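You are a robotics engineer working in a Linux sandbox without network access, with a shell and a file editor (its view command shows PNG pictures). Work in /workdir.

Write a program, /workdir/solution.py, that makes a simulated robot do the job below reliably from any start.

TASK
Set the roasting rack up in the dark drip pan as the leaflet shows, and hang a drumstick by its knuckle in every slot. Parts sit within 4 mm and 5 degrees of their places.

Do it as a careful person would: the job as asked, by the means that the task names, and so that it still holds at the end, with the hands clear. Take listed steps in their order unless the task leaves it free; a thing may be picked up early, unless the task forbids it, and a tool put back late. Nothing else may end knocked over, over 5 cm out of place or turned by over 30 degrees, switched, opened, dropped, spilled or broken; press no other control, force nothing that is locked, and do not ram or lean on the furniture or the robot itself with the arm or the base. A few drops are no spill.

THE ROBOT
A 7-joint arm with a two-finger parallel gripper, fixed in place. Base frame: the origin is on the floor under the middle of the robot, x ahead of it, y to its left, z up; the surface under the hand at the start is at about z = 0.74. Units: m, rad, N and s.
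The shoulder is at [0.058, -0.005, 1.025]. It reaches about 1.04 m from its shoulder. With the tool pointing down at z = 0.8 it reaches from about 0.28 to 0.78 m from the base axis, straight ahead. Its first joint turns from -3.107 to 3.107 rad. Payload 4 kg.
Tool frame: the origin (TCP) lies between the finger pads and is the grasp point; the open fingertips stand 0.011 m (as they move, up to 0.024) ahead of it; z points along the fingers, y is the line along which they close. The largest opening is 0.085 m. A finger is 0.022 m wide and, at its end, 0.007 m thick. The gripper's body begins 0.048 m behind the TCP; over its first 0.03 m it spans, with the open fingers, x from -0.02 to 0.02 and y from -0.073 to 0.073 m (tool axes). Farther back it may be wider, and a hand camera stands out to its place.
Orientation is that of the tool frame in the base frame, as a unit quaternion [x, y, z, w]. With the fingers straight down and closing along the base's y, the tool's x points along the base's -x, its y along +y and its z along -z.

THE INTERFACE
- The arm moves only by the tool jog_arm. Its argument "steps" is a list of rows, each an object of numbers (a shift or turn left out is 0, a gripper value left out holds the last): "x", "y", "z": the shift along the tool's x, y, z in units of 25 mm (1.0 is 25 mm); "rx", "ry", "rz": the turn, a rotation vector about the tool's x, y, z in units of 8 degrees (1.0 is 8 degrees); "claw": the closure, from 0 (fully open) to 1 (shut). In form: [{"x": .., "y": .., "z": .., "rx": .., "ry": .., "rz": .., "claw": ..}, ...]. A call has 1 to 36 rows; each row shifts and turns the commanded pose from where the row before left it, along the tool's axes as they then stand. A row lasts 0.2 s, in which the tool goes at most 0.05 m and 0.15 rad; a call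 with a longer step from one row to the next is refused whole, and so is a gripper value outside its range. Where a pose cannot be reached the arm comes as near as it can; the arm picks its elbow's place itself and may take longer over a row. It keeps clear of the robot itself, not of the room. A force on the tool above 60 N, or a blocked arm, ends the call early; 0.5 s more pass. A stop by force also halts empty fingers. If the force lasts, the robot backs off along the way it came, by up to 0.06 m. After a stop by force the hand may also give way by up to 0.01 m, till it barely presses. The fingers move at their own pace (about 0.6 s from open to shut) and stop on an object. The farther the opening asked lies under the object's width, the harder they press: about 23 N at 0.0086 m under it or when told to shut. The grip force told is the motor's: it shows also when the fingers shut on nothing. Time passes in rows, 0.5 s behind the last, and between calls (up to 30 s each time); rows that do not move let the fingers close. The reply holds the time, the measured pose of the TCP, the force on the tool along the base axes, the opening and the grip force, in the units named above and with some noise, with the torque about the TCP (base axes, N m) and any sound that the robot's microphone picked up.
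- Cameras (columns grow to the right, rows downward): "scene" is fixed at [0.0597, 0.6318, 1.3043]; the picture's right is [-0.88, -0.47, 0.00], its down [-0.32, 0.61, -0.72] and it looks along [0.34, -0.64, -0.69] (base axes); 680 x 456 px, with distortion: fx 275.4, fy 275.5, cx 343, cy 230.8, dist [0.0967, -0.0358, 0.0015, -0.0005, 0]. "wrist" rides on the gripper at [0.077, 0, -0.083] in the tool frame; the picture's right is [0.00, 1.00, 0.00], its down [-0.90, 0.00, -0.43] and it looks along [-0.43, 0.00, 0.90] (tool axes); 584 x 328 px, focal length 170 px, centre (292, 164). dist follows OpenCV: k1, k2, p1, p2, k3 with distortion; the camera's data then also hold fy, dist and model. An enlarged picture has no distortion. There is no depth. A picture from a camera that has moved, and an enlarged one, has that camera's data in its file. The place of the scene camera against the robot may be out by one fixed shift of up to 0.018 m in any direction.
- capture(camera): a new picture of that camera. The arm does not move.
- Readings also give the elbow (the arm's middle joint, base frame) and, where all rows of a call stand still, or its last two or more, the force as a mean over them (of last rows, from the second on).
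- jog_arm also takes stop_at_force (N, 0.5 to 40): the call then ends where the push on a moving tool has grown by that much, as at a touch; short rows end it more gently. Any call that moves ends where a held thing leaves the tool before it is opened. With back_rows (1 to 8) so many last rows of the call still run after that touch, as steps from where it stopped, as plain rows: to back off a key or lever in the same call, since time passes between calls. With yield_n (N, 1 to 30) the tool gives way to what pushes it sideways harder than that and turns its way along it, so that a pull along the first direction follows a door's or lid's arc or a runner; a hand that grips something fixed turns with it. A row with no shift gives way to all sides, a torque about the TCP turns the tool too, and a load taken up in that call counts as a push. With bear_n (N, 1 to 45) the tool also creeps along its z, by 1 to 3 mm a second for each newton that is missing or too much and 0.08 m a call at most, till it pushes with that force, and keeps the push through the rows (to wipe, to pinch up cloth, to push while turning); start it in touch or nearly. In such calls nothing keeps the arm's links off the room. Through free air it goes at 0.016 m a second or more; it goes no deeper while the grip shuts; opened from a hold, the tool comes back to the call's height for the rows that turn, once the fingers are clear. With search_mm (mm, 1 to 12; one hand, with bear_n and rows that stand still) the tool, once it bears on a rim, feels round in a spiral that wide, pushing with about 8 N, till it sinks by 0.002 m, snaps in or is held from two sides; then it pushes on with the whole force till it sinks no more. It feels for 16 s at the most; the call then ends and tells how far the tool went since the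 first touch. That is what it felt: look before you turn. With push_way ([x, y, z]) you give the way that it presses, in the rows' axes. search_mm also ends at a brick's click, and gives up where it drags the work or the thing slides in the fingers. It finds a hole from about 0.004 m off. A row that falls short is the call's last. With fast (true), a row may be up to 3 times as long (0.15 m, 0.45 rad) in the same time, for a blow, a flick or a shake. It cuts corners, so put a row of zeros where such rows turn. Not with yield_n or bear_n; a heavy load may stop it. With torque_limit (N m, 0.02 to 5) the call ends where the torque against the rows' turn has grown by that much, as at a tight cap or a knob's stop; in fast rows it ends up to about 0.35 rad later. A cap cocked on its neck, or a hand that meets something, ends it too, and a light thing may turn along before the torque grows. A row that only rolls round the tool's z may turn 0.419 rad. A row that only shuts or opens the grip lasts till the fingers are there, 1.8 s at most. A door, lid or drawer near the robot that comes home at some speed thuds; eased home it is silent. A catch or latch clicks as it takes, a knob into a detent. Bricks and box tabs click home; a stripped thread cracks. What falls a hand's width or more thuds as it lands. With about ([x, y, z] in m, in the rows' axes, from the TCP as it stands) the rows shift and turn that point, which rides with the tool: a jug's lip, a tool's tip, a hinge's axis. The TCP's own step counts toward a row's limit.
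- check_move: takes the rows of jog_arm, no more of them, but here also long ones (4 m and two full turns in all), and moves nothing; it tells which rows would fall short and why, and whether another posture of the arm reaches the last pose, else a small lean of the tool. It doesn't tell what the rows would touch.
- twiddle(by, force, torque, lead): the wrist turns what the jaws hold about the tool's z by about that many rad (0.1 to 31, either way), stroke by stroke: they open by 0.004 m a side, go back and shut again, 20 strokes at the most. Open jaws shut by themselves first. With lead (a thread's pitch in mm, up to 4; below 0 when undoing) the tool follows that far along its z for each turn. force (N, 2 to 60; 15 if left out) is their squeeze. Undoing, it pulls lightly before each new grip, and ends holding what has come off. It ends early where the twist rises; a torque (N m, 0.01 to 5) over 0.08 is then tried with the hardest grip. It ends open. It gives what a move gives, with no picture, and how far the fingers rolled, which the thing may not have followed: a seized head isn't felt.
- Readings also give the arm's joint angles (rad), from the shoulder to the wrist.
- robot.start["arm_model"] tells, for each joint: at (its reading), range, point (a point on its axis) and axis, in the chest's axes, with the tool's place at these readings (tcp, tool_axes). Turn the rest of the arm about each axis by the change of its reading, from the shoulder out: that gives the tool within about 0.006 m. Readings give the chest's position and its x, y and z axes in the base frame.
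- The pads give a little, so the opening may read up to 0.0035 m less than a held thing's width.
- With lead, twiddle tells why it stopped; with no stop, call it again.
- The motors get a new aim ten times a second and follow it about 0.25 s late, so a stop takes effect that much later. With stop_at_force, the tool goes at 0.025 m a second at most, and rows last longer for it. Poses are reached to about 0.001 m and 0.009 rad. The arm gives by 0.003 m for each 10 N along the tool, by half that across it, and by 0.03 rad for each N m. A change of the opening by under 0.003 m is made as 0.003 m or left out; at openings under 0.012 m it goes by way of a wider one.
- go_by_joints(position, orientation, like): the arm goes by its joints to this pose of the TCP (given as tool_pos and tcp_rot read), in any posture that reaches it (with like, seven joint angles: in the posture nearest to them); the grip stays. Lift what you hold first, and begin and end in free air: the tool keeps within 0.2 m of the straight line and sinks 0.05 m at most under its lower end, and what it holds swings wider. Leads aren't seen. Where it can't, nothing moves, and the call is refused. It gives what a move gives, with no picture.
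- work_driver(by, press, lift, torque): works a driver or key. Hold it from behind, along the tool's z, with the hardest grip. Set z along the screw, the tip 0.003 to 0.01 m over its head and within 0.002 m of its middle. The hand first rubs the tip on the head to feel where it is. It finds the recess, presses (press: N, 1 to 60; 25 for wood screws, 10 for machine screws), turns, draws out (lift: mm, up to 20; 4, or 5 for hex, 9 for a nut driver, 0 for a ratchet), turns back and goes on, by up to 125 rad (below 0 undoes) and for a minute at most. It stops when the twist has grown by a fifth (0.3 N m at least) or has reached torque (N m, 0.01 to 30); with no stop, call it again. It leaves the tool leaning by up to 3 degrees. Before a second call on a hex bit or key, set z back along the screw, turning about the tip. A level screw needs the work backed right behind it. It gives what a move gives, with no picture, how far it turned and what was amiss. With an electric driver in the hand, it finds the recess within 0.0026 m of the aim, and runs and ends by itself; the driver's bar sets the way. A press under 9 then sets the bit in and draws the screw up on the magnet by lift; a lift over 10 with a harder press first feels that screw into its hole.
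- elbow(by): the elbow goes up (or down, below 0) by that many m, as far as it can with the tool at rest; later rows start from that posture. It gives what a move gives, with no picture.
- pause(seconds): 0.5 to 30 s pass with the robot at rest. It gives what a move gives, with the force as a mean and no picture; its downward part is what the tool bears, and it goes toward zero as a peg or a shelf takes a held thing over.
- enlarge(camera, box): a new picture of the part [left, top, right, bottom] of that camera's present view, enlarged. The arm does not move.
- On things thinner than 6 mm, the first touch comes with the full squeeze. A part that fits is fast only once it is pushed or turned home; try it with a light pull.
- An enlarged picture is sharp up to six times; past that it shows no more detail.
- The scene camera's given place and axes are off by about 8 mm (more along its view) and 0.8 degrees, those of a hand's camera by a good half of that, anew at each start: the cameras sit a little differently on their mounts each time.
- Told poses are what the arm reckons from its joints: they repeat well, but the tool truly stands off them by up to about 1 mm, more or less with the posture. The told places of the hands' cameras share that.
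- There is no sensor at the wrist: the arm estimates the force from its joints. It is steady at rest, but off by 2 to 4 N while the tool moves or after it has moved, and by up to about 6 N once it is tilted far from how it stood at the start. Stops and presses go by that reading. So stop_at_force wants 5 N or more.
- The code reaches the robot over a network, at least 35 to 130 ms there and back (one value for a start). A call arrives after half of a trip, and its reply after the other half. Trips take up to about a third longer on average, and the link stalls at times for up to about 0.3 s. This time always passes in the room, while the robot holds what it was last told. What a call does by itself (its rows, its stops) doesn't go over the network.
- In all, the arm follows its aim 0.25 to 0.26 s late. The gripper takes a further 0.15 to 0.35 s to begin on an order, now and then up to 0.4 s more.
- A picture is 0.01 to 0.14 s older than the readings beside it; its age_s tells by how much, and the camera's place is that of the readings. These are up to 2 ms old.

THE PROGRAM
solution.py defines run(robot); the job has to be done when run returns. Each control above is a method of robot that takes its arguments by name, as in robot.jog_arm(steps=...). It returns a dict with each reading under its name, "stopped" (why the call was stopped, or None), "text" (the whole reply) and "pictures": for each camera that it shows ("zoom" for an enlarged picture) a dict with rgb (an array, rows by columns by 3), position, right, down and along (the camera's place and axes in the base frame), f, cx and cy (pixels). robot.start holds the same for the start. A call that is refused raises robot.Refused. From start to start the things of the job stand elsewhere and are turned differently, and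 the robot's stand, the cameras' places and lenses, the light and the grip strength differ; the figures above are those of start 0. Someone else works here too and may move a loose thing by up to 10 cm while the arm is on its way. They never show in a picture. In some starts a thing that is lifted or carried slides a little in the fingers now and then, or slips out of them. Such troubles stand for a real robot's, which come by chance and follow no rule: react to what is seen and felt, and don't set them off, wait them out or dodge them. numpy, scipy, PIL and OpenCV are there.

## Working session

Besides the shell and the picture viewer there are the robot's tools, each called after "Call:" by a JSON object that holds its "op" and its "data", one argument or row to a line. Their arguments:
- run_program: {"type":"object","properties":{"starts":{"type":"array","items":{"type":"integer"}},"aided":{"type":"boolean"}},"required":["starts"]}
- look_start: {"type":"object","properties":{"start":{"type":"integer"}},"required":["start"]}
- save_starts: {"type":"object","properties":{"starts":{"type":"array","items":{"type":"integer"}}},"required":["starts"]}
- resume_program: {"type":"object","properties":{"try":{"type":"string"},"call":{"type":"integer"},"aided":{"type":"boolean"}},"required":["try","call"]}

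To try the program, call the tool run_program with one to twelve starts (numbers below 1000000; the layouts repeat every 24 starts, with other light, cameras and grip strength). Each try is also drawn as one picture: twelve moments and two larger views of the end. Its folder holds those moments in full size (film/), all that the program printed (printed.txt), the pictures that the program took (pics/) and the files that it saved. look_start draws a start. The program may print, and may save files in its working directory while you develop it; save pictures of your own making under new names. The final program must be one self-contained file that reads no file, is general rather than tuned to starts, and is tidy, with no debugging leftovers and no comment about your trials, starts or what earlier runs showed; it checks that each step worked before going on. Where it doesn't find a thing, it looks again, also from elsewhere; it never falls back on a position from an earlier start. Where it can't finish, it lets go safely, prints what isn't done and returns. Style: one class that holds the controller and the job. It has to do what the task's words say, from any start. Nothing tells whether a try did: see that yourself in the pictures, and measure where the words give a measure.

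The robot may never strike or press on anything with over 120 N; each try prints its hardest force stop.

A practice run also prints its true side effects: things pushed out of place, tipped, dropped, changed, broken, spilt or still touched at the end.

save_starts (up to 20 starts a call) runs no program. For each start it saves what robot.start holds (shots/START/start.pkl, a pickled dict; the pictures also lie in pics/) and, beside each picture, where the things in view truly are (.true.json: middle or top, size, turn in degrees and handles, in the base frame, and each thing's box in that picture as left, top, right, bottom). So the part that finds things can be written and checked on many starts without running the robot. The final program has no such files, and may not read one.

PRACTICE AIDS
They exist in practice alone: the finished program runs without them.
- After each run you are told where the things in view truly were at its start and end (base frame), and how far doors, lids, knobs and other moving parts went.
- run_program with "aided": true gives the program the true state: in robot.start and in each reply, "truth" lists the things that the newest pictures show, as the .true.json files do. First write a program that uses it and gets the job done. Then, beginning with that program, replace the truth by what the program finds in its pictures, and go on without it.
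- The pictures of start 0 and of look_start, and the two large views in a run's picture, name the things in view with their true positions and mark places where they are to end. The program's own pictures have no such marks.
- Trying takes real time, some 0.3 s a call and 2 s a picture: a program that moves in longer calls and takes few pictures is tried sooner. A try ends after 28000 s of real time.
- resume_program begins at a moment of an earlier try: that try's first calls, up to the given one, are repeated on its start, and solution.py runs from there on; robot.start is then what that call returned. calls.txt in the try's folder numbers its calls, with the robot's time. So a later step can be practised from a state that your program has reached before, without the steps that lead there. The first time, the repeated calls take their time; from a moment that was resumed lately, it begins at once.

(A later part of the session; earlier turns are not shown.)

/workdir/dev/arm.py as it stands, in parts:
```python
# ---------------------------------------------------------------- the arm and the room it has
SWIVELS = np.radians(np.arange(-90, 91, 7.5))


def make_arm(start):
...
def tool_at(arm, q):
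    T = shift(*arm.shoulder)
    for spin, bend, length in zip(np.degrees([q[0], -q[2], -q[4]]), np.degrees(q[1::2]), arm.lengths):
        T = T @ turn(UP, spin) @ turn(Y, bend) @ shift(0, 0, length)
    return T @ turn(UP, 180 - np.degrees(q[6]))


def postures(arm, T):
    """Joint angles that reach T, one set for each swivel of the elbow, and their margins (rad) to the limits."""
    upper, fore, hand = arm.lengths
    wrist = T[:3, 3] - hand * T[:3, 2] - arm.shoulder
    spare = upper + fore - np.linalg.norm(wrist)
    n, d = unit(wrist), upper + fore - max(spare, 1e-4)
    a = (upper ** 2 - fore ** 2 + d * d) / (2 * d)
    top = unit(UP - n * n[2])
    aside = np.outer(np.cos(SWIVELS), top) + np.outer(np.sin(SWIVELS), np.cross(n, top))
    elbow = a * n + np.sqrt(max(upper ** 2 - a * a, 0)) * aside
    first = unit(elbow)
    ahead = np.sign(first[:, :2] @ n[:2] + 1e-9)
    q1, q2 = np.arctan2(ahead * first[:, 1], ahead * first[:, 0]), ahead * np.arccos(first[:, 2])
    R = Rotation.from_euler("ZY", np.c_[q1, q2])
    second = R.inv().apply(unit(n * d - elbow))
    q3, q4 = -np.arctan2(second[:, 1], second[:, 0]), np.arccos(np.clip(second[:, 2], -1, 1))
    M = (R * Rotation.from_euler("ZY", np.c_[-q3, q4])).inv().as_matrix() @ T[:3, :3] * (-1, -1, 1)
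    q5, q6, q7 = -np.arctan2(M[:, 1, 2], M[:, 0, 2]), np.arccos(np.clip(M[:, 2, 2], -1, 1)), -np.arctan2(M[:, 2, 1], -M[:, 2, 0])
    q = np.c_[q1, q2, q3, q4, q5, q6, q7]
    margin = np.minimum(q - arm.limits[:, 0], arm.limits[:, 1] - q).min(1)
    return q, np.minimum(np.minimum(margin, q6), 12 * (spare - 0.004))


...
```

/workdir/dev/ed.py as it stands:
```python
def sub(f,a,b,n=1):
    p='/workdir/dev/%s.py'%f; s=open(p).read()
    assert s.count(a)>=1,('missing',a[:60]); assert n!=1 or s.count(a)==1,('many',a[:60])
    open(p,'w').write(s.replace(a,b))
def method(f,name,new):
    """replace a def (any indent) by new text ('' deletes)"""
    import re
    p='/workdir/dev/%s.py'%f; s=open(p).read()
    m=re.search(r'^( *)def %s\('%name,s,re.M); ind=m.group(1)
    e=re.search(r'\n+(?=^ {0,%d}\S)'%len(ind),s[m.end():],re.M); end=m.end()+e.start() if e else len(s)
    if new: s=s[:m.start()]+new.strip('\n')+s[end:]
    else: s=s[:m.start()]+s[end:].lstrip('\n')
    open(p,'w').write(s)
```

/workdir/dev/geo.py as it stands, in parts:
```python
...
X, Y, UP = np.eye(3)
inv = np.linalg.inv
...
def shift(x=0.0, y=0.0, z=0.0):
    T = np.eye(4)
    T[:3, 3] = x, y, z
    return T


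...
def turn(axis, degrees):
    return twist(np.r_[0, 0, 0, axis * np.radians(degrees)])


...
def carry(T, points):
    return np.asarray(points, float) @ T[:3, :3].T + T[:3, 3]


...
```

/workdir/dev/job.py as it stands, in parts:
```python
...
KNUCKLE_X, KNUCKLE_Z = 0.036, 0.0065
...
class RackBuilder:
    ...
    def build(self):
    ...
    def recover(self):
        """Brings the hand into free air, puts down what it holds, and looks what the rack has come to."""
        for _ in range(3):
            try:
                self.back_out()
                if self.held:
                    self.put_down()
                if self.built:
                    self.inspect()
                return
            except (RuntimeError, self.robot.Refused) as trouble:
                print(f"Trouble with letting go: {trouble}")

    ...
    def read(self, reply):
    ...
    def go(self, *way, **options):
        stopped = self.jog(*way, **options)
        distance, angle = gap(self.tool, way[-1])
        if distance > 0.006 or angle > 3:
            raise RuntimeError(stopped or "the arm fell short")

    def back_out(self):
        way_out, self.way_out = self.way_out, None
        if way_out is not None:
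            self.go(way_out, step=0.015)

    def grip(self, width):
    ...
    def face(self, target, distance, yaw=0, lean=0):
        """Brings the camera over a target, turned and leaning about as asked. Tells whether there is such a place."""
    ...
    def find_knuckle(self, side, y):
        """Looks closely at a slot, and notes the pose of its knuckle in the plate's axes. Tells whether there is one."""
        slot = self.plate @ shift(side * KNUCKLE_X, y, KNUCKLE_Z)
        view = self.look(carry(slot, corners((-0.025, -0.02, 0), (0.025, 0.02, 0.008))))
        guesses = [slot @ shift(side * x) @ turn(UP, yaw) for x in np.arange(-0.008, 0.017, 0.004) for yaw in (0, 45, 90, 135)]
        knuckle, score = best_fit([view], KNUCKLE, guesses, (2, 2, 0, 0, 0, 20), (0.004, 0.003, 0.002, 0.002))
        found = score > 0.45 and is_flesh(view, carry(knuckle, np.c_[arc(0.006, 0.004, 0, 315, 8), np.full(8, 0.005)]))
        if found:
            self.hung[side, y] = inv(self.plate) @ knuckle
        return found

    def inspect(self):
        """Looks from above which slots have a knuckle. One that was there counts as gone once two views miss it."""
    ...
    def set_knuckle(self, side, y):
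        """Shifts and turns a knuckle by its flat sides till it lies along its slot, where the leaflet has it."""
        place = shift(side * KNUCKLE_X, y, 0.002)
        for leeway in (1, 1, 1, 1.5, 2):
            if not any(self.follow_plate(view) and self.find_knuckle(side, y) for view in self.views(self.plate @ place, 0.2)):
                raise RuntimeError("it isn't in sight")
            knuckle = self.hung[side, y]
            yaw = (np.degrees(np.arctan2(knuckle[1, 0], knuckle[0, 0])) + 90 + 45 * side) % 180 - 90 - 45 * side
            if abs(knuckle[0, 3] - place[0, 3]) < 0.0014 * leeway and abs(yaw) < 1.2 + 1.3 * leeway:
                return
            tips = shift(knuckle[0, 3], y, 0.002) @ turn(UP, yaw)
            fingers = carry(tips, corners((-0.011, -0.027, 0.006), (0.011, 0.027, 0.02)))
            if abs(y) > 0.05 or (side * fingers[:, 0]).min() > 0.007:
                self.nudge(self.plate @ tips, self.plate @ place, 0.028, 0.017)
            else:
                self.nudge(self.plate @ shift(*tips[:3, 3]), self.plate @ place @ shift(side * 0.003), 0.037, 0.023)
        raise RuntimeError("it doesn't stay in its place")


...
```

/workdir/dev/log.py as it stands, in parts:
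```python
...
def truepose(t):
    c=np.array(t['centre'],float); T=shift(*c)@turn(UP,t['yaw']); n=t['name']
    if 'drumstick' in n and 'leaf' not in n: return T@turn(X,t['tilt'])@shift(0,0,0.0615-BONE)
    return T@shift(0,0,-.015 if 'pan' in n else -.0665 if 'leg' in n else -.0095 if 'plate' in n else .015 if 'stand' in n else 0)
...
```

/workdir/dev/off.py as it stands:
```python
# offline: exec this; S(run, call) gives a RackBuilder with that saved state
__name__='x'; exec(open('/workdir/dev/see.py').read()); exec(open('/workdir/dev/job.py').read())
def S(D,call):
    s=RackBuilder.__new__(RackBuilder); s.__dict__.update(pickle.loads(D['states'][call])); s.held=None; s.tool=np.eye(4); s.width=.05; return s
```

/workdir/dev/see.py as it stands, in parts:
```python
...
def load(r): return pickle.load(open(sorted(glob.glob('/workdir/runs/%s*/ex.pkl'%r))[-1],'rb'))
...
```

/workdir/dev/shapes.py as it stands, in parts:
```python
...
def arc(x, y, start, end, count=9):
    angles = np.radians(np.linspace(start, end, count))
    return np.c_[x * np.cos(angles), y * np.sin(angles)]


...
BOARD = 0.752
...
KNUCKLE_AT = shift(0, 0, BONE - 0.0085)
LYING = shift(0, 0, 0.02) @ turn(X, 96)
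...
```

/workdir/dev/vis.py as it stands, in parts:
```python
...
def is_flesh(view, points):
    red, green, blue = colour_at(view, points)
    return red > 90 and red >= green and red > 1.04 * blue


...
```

View /workdir/m1.png

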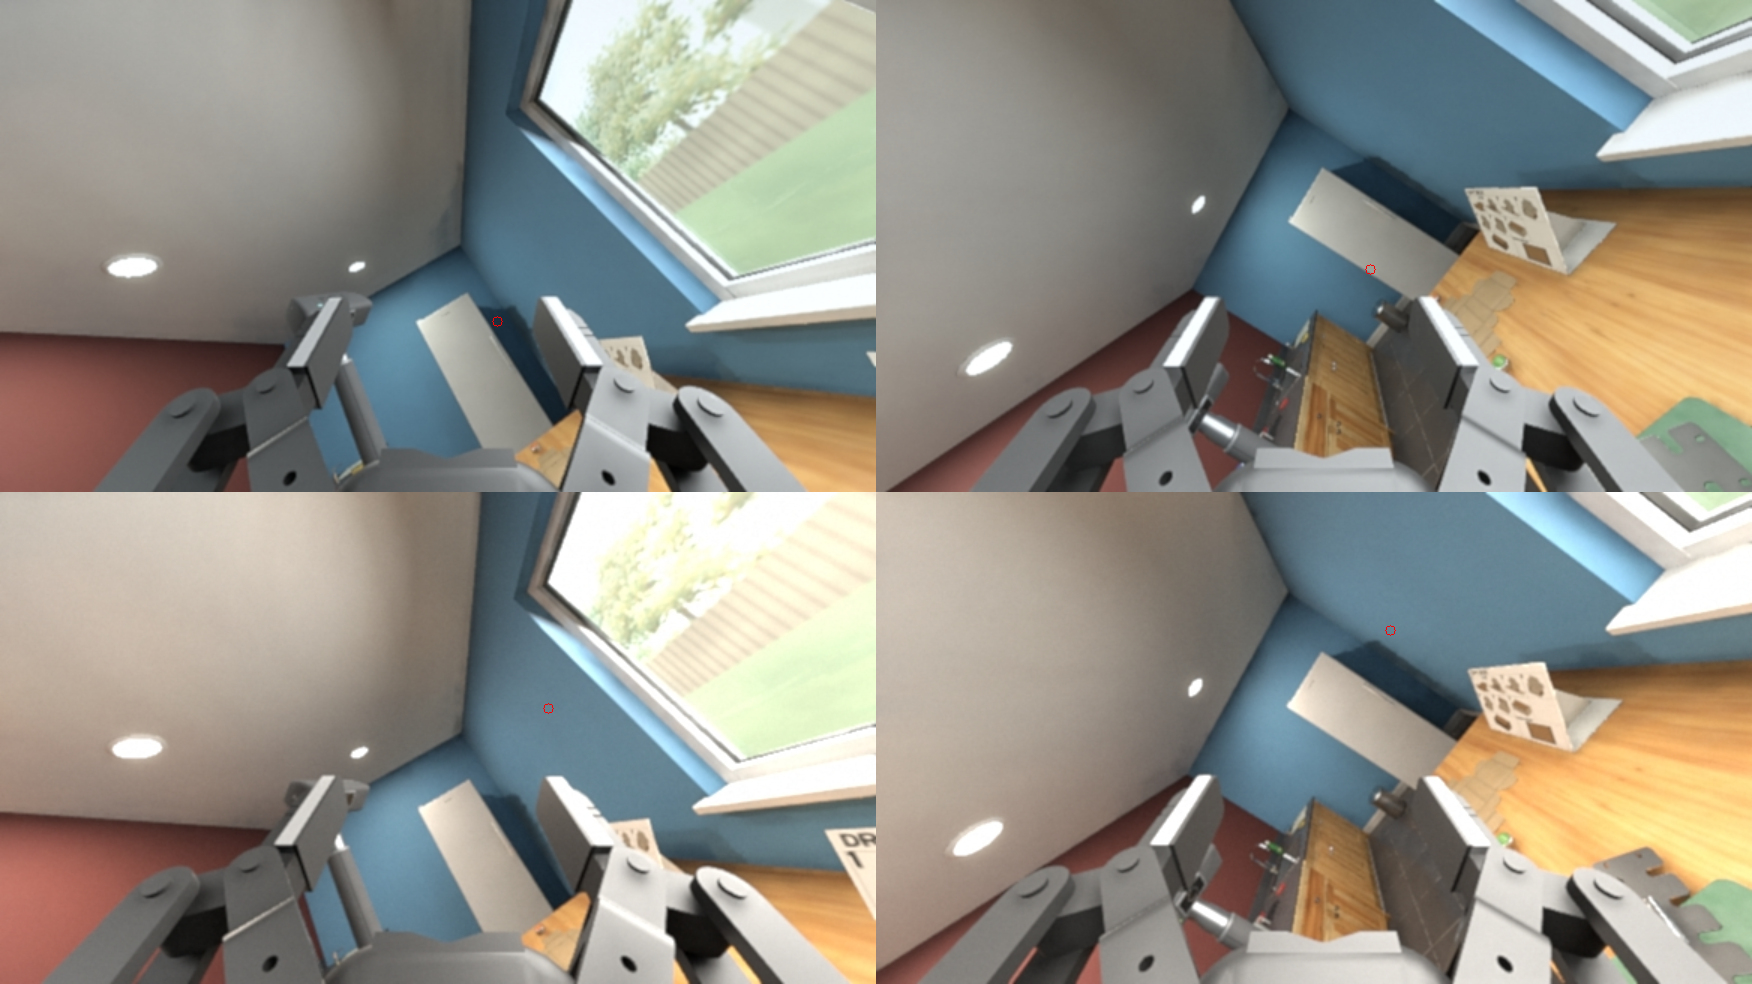

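```bash
cd /workdir/dev; python - <<'E'
from ed import *
sub('arm','''SWIVELS = np.radians(np.arange(-90, 91, 7.5))
''','''SWIVELS = np.radians(np.arange(-90, 91, 7.5))
MAST = np.array([-0.06, 0.18])
''')
sub('arm','''    return q, np.minimum(np.minimum(margin, q6), 12 * (spare - 0.004))
''','''    mast = np.linalg.norm(arm.shoulder[:2] + np.linspace(0, elbow[:, :2], 12) - MAST, axis=2).min(0)
    return q, np.minimum(np.min([margin, q6, 4 * (mast - 0.085)], axis=0), 12 * (spare - 0.004))
''')
sub('arm','and their margins (rad) to the limits."""','and their margins (rad) to the limits and the mast."""')
E
cat > dry.py <<'E'
# dry.py [starts]: kinematics-only dry run with perfect seeing
import sys; A=sys.argv[1:]
exec(open('/workdir/dev/off.py').read())
import json,time
class Fake:
    class Refused(Exception): pass
class Dry(RackBuilder):
    def __init__(s,k,pan=None):
        r=Fake(); r.start=pickle.load(open('/workdir/shots/%d/start.pkl'%k,'rb')); super().__init__(r)
        t=json.load(open(glob.glob('/workdir/shots/%d/**/*scene*.true.json'%k,recursive=True)[0])); t=t if isinstance(t,list) else t['things']
        P=truepose([x for x in t if x['name']=='dark drip pan'][0]); L=inv(P)@truepose([x for x in t if x['name']=='slotted steel plate'][0])
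        s.P=P if pan is None else shift(*pan,BOARD)@turn(UP,-45.5); s.L=s.P@L; s.out=[]; s.where=''; s.sw=0; s.kn={}; s.carry=0
    def note(s,m): s.out.append('%s:%s'%(s.where,m))
    def attempt(s,name,step,*a,tries=1):
        s.where=step.__name__+''.join('%+d'%(x*1000 if abs(x)<.5 else x) for x in a)
        try: step(*a); return True
        except RuntimeError as e: s.note(e); s.held=None; return name!='x'
    def swing(s,q):
        d=np.abs(q-s.joints).max(); s.sw+=d
        if s.held and d>2: s.note('swing %.1f'%d)
        for p in np.linspace(s.joints,q,10):
            e=s.arm.lengths[0]*np.sin(p[1])*np.array([np.cos(p[0]),np.sin(p[0])]); m=np.linalg.norm(s.arm.shoulder[:2]+np.linspace(0,e,12)-MAST,axis=1).min()
            if m<.085: s.note('mast %.3f'%m); break
        s.joints=q; s.tool=tool_at(s.arm,q)
    def jog(s,*way,**k):
        for T in way:
            o,m=postures(s.arm,T); i=np.argmin(((o-s.joints)**2).sum(1)-10*np.minimum(m,.05))
            if m[i]<0 or np.abs(o[i]-s.joints).max()>1: s.note('jog m %.2f d %.1f'%(m[i],np.abs(o[i]-s.joints).max()))
            s.joints=o[i]; s.tool=T
        return 'touch' if k.get('stop_at_force') else None
    def grip(s,w): s.width=w
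    def take(s,thing,body,opening,widths): s.width=np.mean(widths); s.held=SimpleNamespace(grasp=inv(thing)@s.tool,body=body,least_width=0,home=thing)
    def look(s,*a): v=s.lens; v.pose=s.tool@s.camera; return v
    def survey(s):
        s.face(s.P,.42); s.board=s.pan=s.P
        for x,d,y in((0.2,0.36,0),(0,0.24,80),(0,0.42,0),(0,0.24,-80),(-0.24,0.36,0)): s.face(s.P@shift(x),d,y) or s.note('face')
        s.lying=[s.P@shift(side*.21,y)@turn(UP,-90*side+a)@LYING for side in(-1,1) for y,a in((-.113,3),(-.039,0),(.036,-5),(.113,0))]
    def spot_pan(s,v): return True
    def fit_frame(s,v,f): return f,1
    def spot_stand(s,v):
        if s.stand is None: s.stand=s.P@shift(.35,.03,.03); s.spare_frames=[s.stand@shift(0,y,-.025) for y in(.04,-.04)]
        return True
    def spot_plate(s,v):
        if s.plate is None: s.plate=s.L
        return True
    def spot_sticks(s,v): pass
    def follow_plate(s,v): return True
    def measure_plate(s): pass
    def measure_stick(s,v): pass
    def find_knuckle(s,side,y):
        n=s.kn[side,y]=s.kn.get((side,y),0)+1; s.hung[side,y]=shift(side*.036,y,KNUCKLE_Z)@turn(UP,(-90*side+12*(-1)**int(y>0)) if n<2 else 0); return True
    def plan_hang(s,side,y):
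        d=super().plan_hang(side,y); S=inv(s.plate)@d@inv(s.held.grasp); s.tilts=getattr(s,'tilts',{}); s.tilts[side,y]='%.0f/%.0f'%(np.degrees(np.arccos(S[2,2])),np.degrees(np.arcsin(S[1,1]))); return d
def fit(views,thing,T,*a): return T,1
def best_fit(views,thing,G,*a): return G[0],1
def fit_pan(views,T,**k): return T,np.eye(4),20
def hide(*a): pass
_p=print
def print(*a): pass
for a in A:
    k,*pan=a.split(','); t=time.time(); s=Dry(int(k),tuple(map(float,pan)) or None); s.build(); _p(a,s.P[:2,3],'sw %.0f'%s.sw,' '.join(s.tilts.values()),'%.0fs'%(time.time()-t),*s.out,sep=' | ')
E
python - <<'E'
from ed import *
sub('job','''        self.back_out()
        if not self.find_knuckle(side, y):
            self.inspect()
        if (side, y) not in self.hung:
            raise RuntimeError("it doesn't hang in its slot")
''','''        self.hung[side, y] = inv(self.plate) @ down @ inv(grasp) @ KNUCKLE_AT
        self.back_out()
        self.set_knuckle(side, y)
''')
sub('job','''raise RuntimeError("it isn't in sight")''','''raise RuntimeError("no knuckle shows on the slot")''')
sub('job','''        found = score > 0.45 and is_flesh(view, carry(knuckle, np.c_[arc(0.006, 0.004, 0, 315, 8), np.full(8, 0.005)]))
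        if found:
            self.hung[side, y] = inv(self.plate) @ knuckle
        return found
''','''        if score > 0.55:
            self.hung[side, y] = inv(self.plate) @ knuckle
        return score > 0.55
''')
sub('job','''            self.go(way_out, step=0.015)
''','''            self.jog(way_out, step=0.015)
''')
E
python dry.py 0 1 2 3 4 5 > /tmp/o1 & python dry.py 6 7 8 9 10 11 >/tmp/o2; wait; cat /tmp/o1 /tmp/o2
```

```text
0 | [0.51 0.18] | sw 424 | 16/0 10/0 13/1 16/21 10/-30 10/-20 10/-20 | 35s | hang-1+84:there is no free way | hang-1+28:jog m 0.52 d 1.1 | hang-1-28:jog m 0.51 d 1.5 | hang-1-84:jog m 0.53 d 1.6 | hang-1+84:swing 4.5 | hang-1+84:jog m 0.52 d 1.2 | hang+1+84:jog m 0.53 d 1.6 | hang+1+28:jog m 0.53 d 1.6 | hang+1-28:jog m 0.53 d 1.1 | hang+1-84:no drumstick is in reach | hang+1-84:no drumstick is in reach | hang+1-84:no drumstick is in reach
1 | [0.49 0.27] | sw 99 | 13/-20 10/-10 10/-10 16/21 10/-30 10/-20 10/-10 22/-1 | 27s | hang-1+84:jog m 0.50 d 1.2 | hang-1+28:jog m 0.49 d 1.1 | hang-1-28:jog m 0.48 d 1.5 | hang-1-84:jog m 0.46 d 1.5 | hang+1+84:jog m 0.53 d 1.6 | hang+1+28:jog m 0.53 d 1.6 | hang+1-28:jog m 0.53 d 1.1 | hang+1-84:jog m 0.53 d 1.2
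2 | [0.56 0.2 ] | sw 409 | 16/-21 10/-0 10/-9 16/21 10/-30 10/-30 10/-20 | 35s | hang-1+84:there is no free way | hang-1+28:jog m 0.52 d 1.2 | hang-1-28:jog m 0.52 d 1.5 | hang-1-84:jog m 0.52 d 1.5 | hang-1+84:swing 3.0 | hang-1+84:jog m 0.53 d 1.2 | hang+1+84:jog m 0.53 d 1.6 | hang+1+28:jog m 0.53 d 1.6 | hang+1-28:jog m 0.53 d 1.1 | hang+1-84:no drumstick is in reach | hang+1-84:no drumstick is in reach | hang+1-84:no drumstick is in reach
6 | [0.42 0.34] | sw 97 | 13/-20 10/-10 10/-10 16/0 10/-9 10/-10 10/-10 16/0 | 27s | hang-1+84:jog m 0.46 d 1.2 | hang-1+28:jog m 0.43 d 1.1 | hang-1-28:jog m 0.40 d 1.5 | hang-1-84:jog m 0.35 d 1.5 | hang+1+84:jog m 0.52 d 1.6 | hang+1+28:jog m 0.52 d 1.6 | hang+1-28:jog m 0.52 d 1.2 | hang+1-84:jog m 0.52 d 1.2
7 | [0.55 0.3 ] | sw 97 | 10/-50 13/-19 10/-10 16/21 10/-20 10/-30 10/-20 26/-10 | 27s | hang-1+84:there is no free way | hang-1+28:jog m 0.51 d 1.2 | hang-1-28:jog m 0.50 d 1.6 | hang-1-84:jog m 0.49 d 1.5 | set_knuckle-1+84:jog m 0.52 d 1.2 | hang+1+84:jog m 0.44 d 1.7 | hang+1+28:jog m 0.53 d 1.6 | hang+1-28:jog m 0.53 d 1.2 | hang+1-84:jog m 0.53 d 1.1
8 | [0.45 0.31] | sw 96 | 13/-20 10/-10 10/-9 19/11 10/-9 10/-10 10/-10 16/0 | 30s | hang-1+84:jog m 0.48 d 1.2 | hang-1+28:jog m 0.46 d 1.1 | hang-1-28:jog m 0.43 d 1.5 | hang-1-84:jog m 0.39 d 1.5 | hang+1+84:jog m 0.53 d 1.6 | hang+1+28:jog m 0.53 d 1.6 | hang+1-28:jog m 0.53 d 1.1 | hang+1-84:jog m 0.53 d 1.2
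9 | [0.55 0.23] | sw 414 | 16/-31 10/0 10/-10 16/21 10/-40 10/-30 10/-20 | 28s | hang-1+84:there is no free way | hang-1+28:jog m 0.52 d 1.2 | hang-1-28:jog m 0.51 d 1.6 | hang-1-84:jog m 0.51 d 1.5 | hang-1+84:swing 4.4 | hang-1+84:jog m 0.52 d 1.2 | hang+1+84:jog m 0.53 d 1.6 | hang+1+28:jog m 0.53 d 1.6 | hang+1-28:jog m 0.53 d 1.1 | hang+1-84:no drumstick is in reach | hang+1-84:no drumstick is in reach | hang+1-84:no drumstick is in reach
10 | [0.55 0.22] | sw 401 | 16/-21 10/0 13/1 16/21 10/-40 10/-30 10/-20 | 28s | hang-1+84:there is no free way | hang-1+28:jog m 0.52 d 1.2 | hang-1-28:jog m 0.51 d 1.5 | hang-1-84:jog m 0.51 d 1.5 | hang-1+84:swing 4.6 | hang-1+84:jog m 0.52 d 1.2 | hang+1+84:jog m 0.52 d 1.6 | hang+1+28:jog m 0.52 d 1.6 | hang+1-28:jog m 0.52 d 1.1 | hang+1-84:no drumstick is in reach | hang+1-84:no drumstick is in reach | hang+1-84:no drumstick is in reach
11 | [0.54 0.35] | sw 98 | 10/-50 13/-30 10/-10 16/0 10/-20 10/-20 10/-10 22/-1 | 23s | set_frame+1:jog m -0.03 d 0.3 | hang-1+84:there is no free way | hang-1+28:jog m 0.50 d 1.2 | hang-1-28:jog m 0.49 d 1.6 | hang-1-84:jog m 0.47 d 1.5 | set_knuckle-1+84:jog m 0.40 d 1.3 | hang+1+84:jog m 0.29 d 1.7 | hang+1+28:jog m 0.53 d 1.6 | hang+1-28:jog m 0.53 d 1.2 | hang+1-84:jog m 0.53 d 1.1Traceback (most recent call last):
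  File "/workdir/dev/dry.py", line 61, in <module>
    k,*pan=a.split(','); t=time.time(); s=Dry(int(k),tuple(map(float,pan)) or None); s.build(); _p(a,s.P[:2,3],'sw %.0f'%s.sw,' '.join(s.tilts.values()),'%.0fs'%(time.time()-t),*s.out,sep=' | ')
                                                                                     ~~~~~~~^^
  File "<string>", line 33, in build
  File "<string>", line 527, in fill
  File "/workdir/dev/dry.py", line 16, in attempt
    try: step(*a); return True
         ~~~~^^^^
  File "<string>", line 537, in hang
TypeError: 'NoneType' object is not subscriptable
```

```bash
cd /workdir && ls dev && wc -l dev/*.py
```

```text
arm.py
base.py
cal.py
core.py
dry.py
ed.py
end.py
ev.sh
ex1.py
exh.py
fp.py
geo.py
inh.py
job.py
job_v1.bak
kin.py
kn.py
ky.py
lab.py
log.py
mk.py
mont.py
mounts.pkl
multi.py
off.py
p1.py
p2.py
p3.py
plan_test.py
proto.py
see.py
shapes.py
show.py
sl.py
sp.py
sp2.py
sp3.py
sp4.py
st.py
vis.py
   119 dev/arm.py
    42 dev/base.py
     8 dev/cal.py
   162 dev/core.py
    61 dev/dry.py
    13 dev/ed.py
    10 dev/end.py
    37 dev/ex1.py
    10 dev/exh.py
    25 dev/fp.py
    74 dev/geo.py
    31 dev/inh.py
   694 dev/job.py
    34 dev/kin.py
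    21 dev/kn.py
    12 dev/ky.py
    33 dev/lab.py
    99 dev/log.py
     9 dev/mk.py
    12 dev/mont.py
    13 dev/multi.py
     4 dev/off.py
   183 dev/p1.py
   217 dev/p2.py
   211 dev/p3.py
    32 dev/plan_test.py
    97 dev/proto.py
    32 dev/see.py
   156 dev/shapes.py
     6 dev/show.py
    16 dev/sl.py
    23 dev/sp.py
     9 dev/sp2.py
    13 dev/sp3.py
     8 dev/sp4.py
    13 dev/st.py
   202 dev/vis.py
  2741 total
```

```bash
cd /workdir && cat dev/geo.py dev/shapes.py
```

```text
"""Builds the roasting rack in its drip pan and hangs the eight drumsticks in it.

Rack axes: x across the pan (the slots run along it), y along the pan and away from the robot, z up from the board.
"""
import itertools
from types import SimpleNamespace

import cv2
import numpy as np
from scipy.optimize import least_squares
from scipy.spatial.transform import Rotation

X, Y, UP = np.eye(3)
inv = np.linalg.inv


# ---------------------------------------------------------------- poses

def unit(v):
    v = np.asarray(v, float)
    return v / np.maximum(np.linalg.norm(v, axis=-1, keepdims=True), 1e-12)


def shift(x=0.0, y=0.0, z=0.0):
    T = np.eye(4)
    T[:3, 3] = x, y, z
    return T


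def twist(by):
    """The pose given by three shifts and a rotation vector."""
    T = shift(*by[:3])
    T[:3, :3] = Rotation.from_rotvec(by[3:]).as_matrix()
    return T


def untwist(T):
    return np.r_[T[:3, 3], Rotation.from_matrix(T[:3, :3]).as_rotvec()]


def turn(axis, degrees):
    return twist(np.r_[0, 0, 0, axis * np.radians(degrees)])


def pose(origin, z, x):
    """The pose at origin with this z axis, and its x axis as near to x as may be."""
    z = unit(z)
    x = unit(x - z * (x @ z))
    T = shift(*origin)
    T[:3, :3] = np.column_stack([x, np.cross(z, x), z])
    return T


def moved(T, by):
    return shift(*by) @ T


def carry(T, points):
    return np.asarray(points, float) @ T[:3, :3].T + T[:3, 3]


def gap(A, B):
    """Distance and angle (degrees) between two poses."""
    by = untwist(inv(A) @ B)
    return np.linalg.norm(by[:3]), np.degrees(np.linalg.norm(by[3:]))


def between(A, B, part):
    return A @ twist(part * untwist(inv(A) @ B))


def corners(low, high):
    return np.array(list(itertools.product(*zip(low, high))), float)


# ---------------------------------------------------------------- the things
# A shape gives its outline, as points and tangents, for an eye's place in its own axes. Its tint, if it has one, is the
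# colour by which it stands out from what lies round it.

def trace(line, step=0.004):
    """Evenly spaced points and tangents of a line through given points."""
    line = np.array(line, float)
    line = np.c_[line, np.zeros((len(line), 3 - line.shape[1]))]
    run = np.r_[0, np.cumsum(np.linalg.norm(np.diff(line, axis=0), axis=1))]
    marks = np.linspace(0, run[-1], 2 * max(int(run[-1] / step), 1) + 1)[1::2]
    behind, points, ahead = (np.column_stack([np.interp(marks + d, run, c) for c in line.T]) for d in (-3e-4, 0, 3e-4))
    return points, unit(ahead - behind)


def arc(x, y, start, end, count=9):
    angles = np.radians(np.linspace(start, end, count))
    return np.c_[x * np.cos(angles), y * np.sin(angles)]


def oval(x, y, radius, centre, step):
    """A level rectangle with these half sizes and round corners, anticlockwise."""
    ring = np.vstack([arc(radius, radius, 90 * k, 90 * k + 90) + (a * (x - radius), b * (y - radius))
                      for k, (a, b) in enumerate(((1, 1), (-1, 1), (-1, -1), (1, -1)))])
    points, along = trace([*ring, ring[0]], step)
    return points + centre, along


def joined(*lines):
    return tuple(np.vstack(part) for part in zip(*lines))


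def box_edges(low, high, eye, step):
    """The edges of a box that the eye sees."""
    ends, lines = np.array([low, high]), []
    facing = np.array([eye < ends[0], eye > ends[1]])
    for k, m, n in itertools.product(range(3), (0, 1), (0, 1)):
        i, j = (k + 1) % 3, (k + 2) % 3
        if facing[m, i] or facing[n, j]:
            line = ends.copy()
            line[:, i], line[:, j] = ends[m, i], ends[n, j]
            lines.append(trace(line, step))
    return lines


def shape(outline, tint=None):
    return SimpleNamespace(outline=outline if callable(outline) else lambda eye: outline, tint=tint)


# The pan's origin is under its middle, on the board.
BOARD = 0.752
SOCKETS = np.array([(x, y, 0.0295) for x in (-0.042, 0.042) for y in (-0.122, 0.122)])
PAN_BOX = ((-0.085, -0.1425, 0), (0.085, 0.1425, 0.02))
PAN_BOXES = [((-0.085, -0.1425, 0), (0.085, 0.1425, 0.002)),
             *(((x, -0.1425, 0), (x + 0.01, 0.1425, 0.02)) for x in (-0.085, 0.075)),
             *(((-0.085, y, 0), (0.085, y + 0.01, 0.02)) for y in (-0.1425, 0.1325))]
RIM = shape(oval(0.0827, 0.1394, 0.0174, (0, 0, 0.0186), 0.006), tint=(-0.58, -0.58, -0.58))

# The pan starts in the middle of the board, which gives the axes for these.
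TOP_BOXES = [((-0.44, -0.16, -0.1), (0.44, 0.16, 0)), ((-1, -0.3, -0.1), (1, 1, -0.012))]
LEAFLET = shift(0, 0.176) @ turn(X, -17), (-0.25, 0, 0), (0.25, 0.2, 0.27)

# The stand's origin is in the middle of its top, a frame's between its feet.
STAND_BOX = ((-0.0575, -0.0575, -0.03), (0.0575, 0.0575, 0))
STAND_HOLES = joined(*(oval(0.004, 0.004, 0.004, (x, y, 0), 0.003) for x in (-0.042, 0.042) for y in (-0.04, 0.04)))
STAND = shape(lambda eye: joined(*box_edges(*STAND_BOX, eye, 0.005), STAND_HOLES))
FRAME_BOXES = [((-0.049, -0.0035, 0.097), (0.049, 0.0035, 0.133)),
               ((-0.045, -0.003, 0), (-0.039, 0.003, 0.097)), ((0.039, -0.003, 0), (0.045, 0.003, 0.097))]


def frame_outline(eye):
    lines = box_edges((-0.049, -0.0035, 0.097), (0.049, 0.0035, 0.122), eye, 0.003)
    for x, side in itertools.product((-0.042, 0.042), (-1, 1)):
        foot = (x, 0, 0) + side * 0.003 * unit(np.cross(UP, eye - (x, 0, 0)))
        lines.append(trace([foot + 0.03 * UP, foot + 0.092 * UP], 0.003))
    return joined(*lines)


FRAME = shape(frame_outline)
FRAME_END = shape(joined(trace(arc(0.003, 0.003, 105, 255) - (0.042, 0), 0.0006),
                         *(trace([(-0.042, y, 0.002), (-0.042, y, 0.022)], 0.005) for y in (-0.003, 0.003)),
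                         *(trace([(-0.049, -0.002, z), (-0.049, 0.002, z)], 0.0006) for z in (0.0975, 0.1215))))

# The plate's origin is in the middle of its upper face.
SLOTS = (0.084, 0.028, -0.028, -0.084)
PLATE_BOXES = [((-0.055, -0.135, -0.003), (0.055, 0.135, 0)), ((-0.006, -0.035, 0), (0.006, 0.035, 0.022))]


def plate_edge(side):
    line = [(0, -0.135), *(arc(0.008, 0.008, -90, 0) + (0.047, -0.127))]
    for y in sorted(SLOTS):
        line += [(0.055, y - 0.012), (0.049, y - 0.008), *(arc(0.008, 0.008, 270, 90) + (0.028, y)),
                 (0.049, y + 0.008), (0.055, y + 0.012)]
    return trace(side * np.array([*line, *(arc(0.008, 0.008, 0, 90) + (0.047, 0.127)), (0, 0.135)]))


PLATE = shape(joined(plate_edge(1), plate_edge(-1),
                     *(oval(0.0036, 0.0052, 0.003, (x, y, 0), 0.003) for x in (-0.03, 0.03) for y in (-0.122, 0.122))))

# A drumstick's origin is in its belly, with z toward the knuckle, whose top lies BONE away.
# Its profile: distance from that top, half width (x), half thickness (y), bend of the middle line (x).
BONE = 0.081
DRUM = np.array([(0, 1, 4, 8.5, 13, 17, 23, 34, 42, 51, 59, 68, 77, 85, 93, 101, 108, 114, 120, 123),
                 (4, 9.6, 12.7, 13.5, 11.3, 6.9, 5.9, 7.5, 10, 13.2, 15.9, 18.5, 20.9, 22.3, 22.6, 22.1, 20.9, 18.8, 14.5, 5),
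                 (3, 7.3, 9.4, 10, 9.2, 6.4, 5.8, 7, 9.2, 12.1, 15.2, 17.9, 19.5, 20.1, 20.1, 19.8, 19, 17.2, 12.5, 4.5),
                 (0, 0, 0, 0, 0, 0, 0, 0, -0.3, -0.9, -1.7, -2.4, -2.4, -1.9, -1.2, -0.4, 0.6, 1.1, 1.1, 1.1)]).T / 1000
DRUM_RINGS, DRUM_SLOPES = trace(DRUM[:, :2], 0.0003)
SKIN = np.vstack([np.c_[arc(a, b, 0, 330, 12) + (c, 0), np.full(12, BONE - d)] for d, a, b, c in DRUM])
KNUCKLE_AT = shift(0, 0, BONE - 0.0085)
LYING = shift(0, 0, 0.02) @ turn(X, 96)


def stick_outline(eye):
    d, a = DRUM_RINGS[:, :2].T
    b, c = (np.interp(d, DRUM[:, 0], DRUM[:, k]) for k in (2, 3))
    flare = DRUM_SLOPES[:, 1] / DRUM_SLOPES[:, 0] / a
    facing = (c - eye[0]) / a - 1j * eye[1] / b
    cosine = (flare * (d + eye[2] - BONE) - 1) / np.abs(facing)
    angle = np.angle(facing) + np.outer((1, -1), np.arccos(np.clip(cosine, -1, 1)))
    points = np.stack(np.broadcast_arrays(c + a * np.cos(angle), b * np.sin(angle), BONE - d), -1)
    normals = np.stack(np.broadcast_arrays(np.cos(angle) / a, np.sin(angle) / b, flare), -1)
    points, normals = (v[:, np.abs(cosine) < 1].reshape(-1, 3) for v in (points, normals))
    spacing = np.interp(points[1:, 2], (-0.035, -0.025, 0.055, 0.065), (0.0012, 0.003, 0.003, 0.001))
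    run = np.cumsum(np.linalg.norm(np.diff(points, axis=0), axis=1) / spacing)
    kept = np.unique(run.astype(int), return_index=True)[1] + 1
    return points[kept], unit(np.cross(eye - points, normals))[kept]


def knuckle_outline(eye):
    radii = np.array([0.014, 0.0102, 0.0085])
    ring = carry(pose((0, 0, 0), eye / radii, X), np.c_[arc(1, 1, 0, 360, 37), np.zeros(37)])
    return trace(ring * radii, 0.002)


def rolled_stick(degrees, tint=None):
    T = turn(UP, degrees)
    return shape(lambda eye: [carry(T, part) for part in stick_outline(carry(inv(T), eye))], tint)


def settled(stick, boxes):
    """The pose in which a drumstick at about this place comes to rest on level boxes."""
    poses = []
    for pitch in range(66, 115, 2):
        T = pose(stick[:3, 3], stick[:3, 2] * (1, 1, 0), np.cross(UP, stick[:3, 2])) @ turn(X, pitch - 90)
        rises = []
        for frame, low, high in boxes:
            q = carry(inv(frame) @ T, SKIN)
            rises.append((high[2] - q[((q[:, :2] > low[:2]) & (q[:, :2] < high[:2])).all(1), 2]).max(initial=-0.02))
        poses.append(moved(T, max(rises) * UP))
    return min(poses, key=lambda T: carry(T, 0.002 * UP)[2])


STICKS = [rolled_stick(degrees) for degrees in (0, 180, 90)]
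BRIGHT_STICK = rolled_stick(0, tint=(1.2, 0, 0.2))
KNUCKLE = shape(knuckle_outline, tint=(2, 0, -1.8))
```

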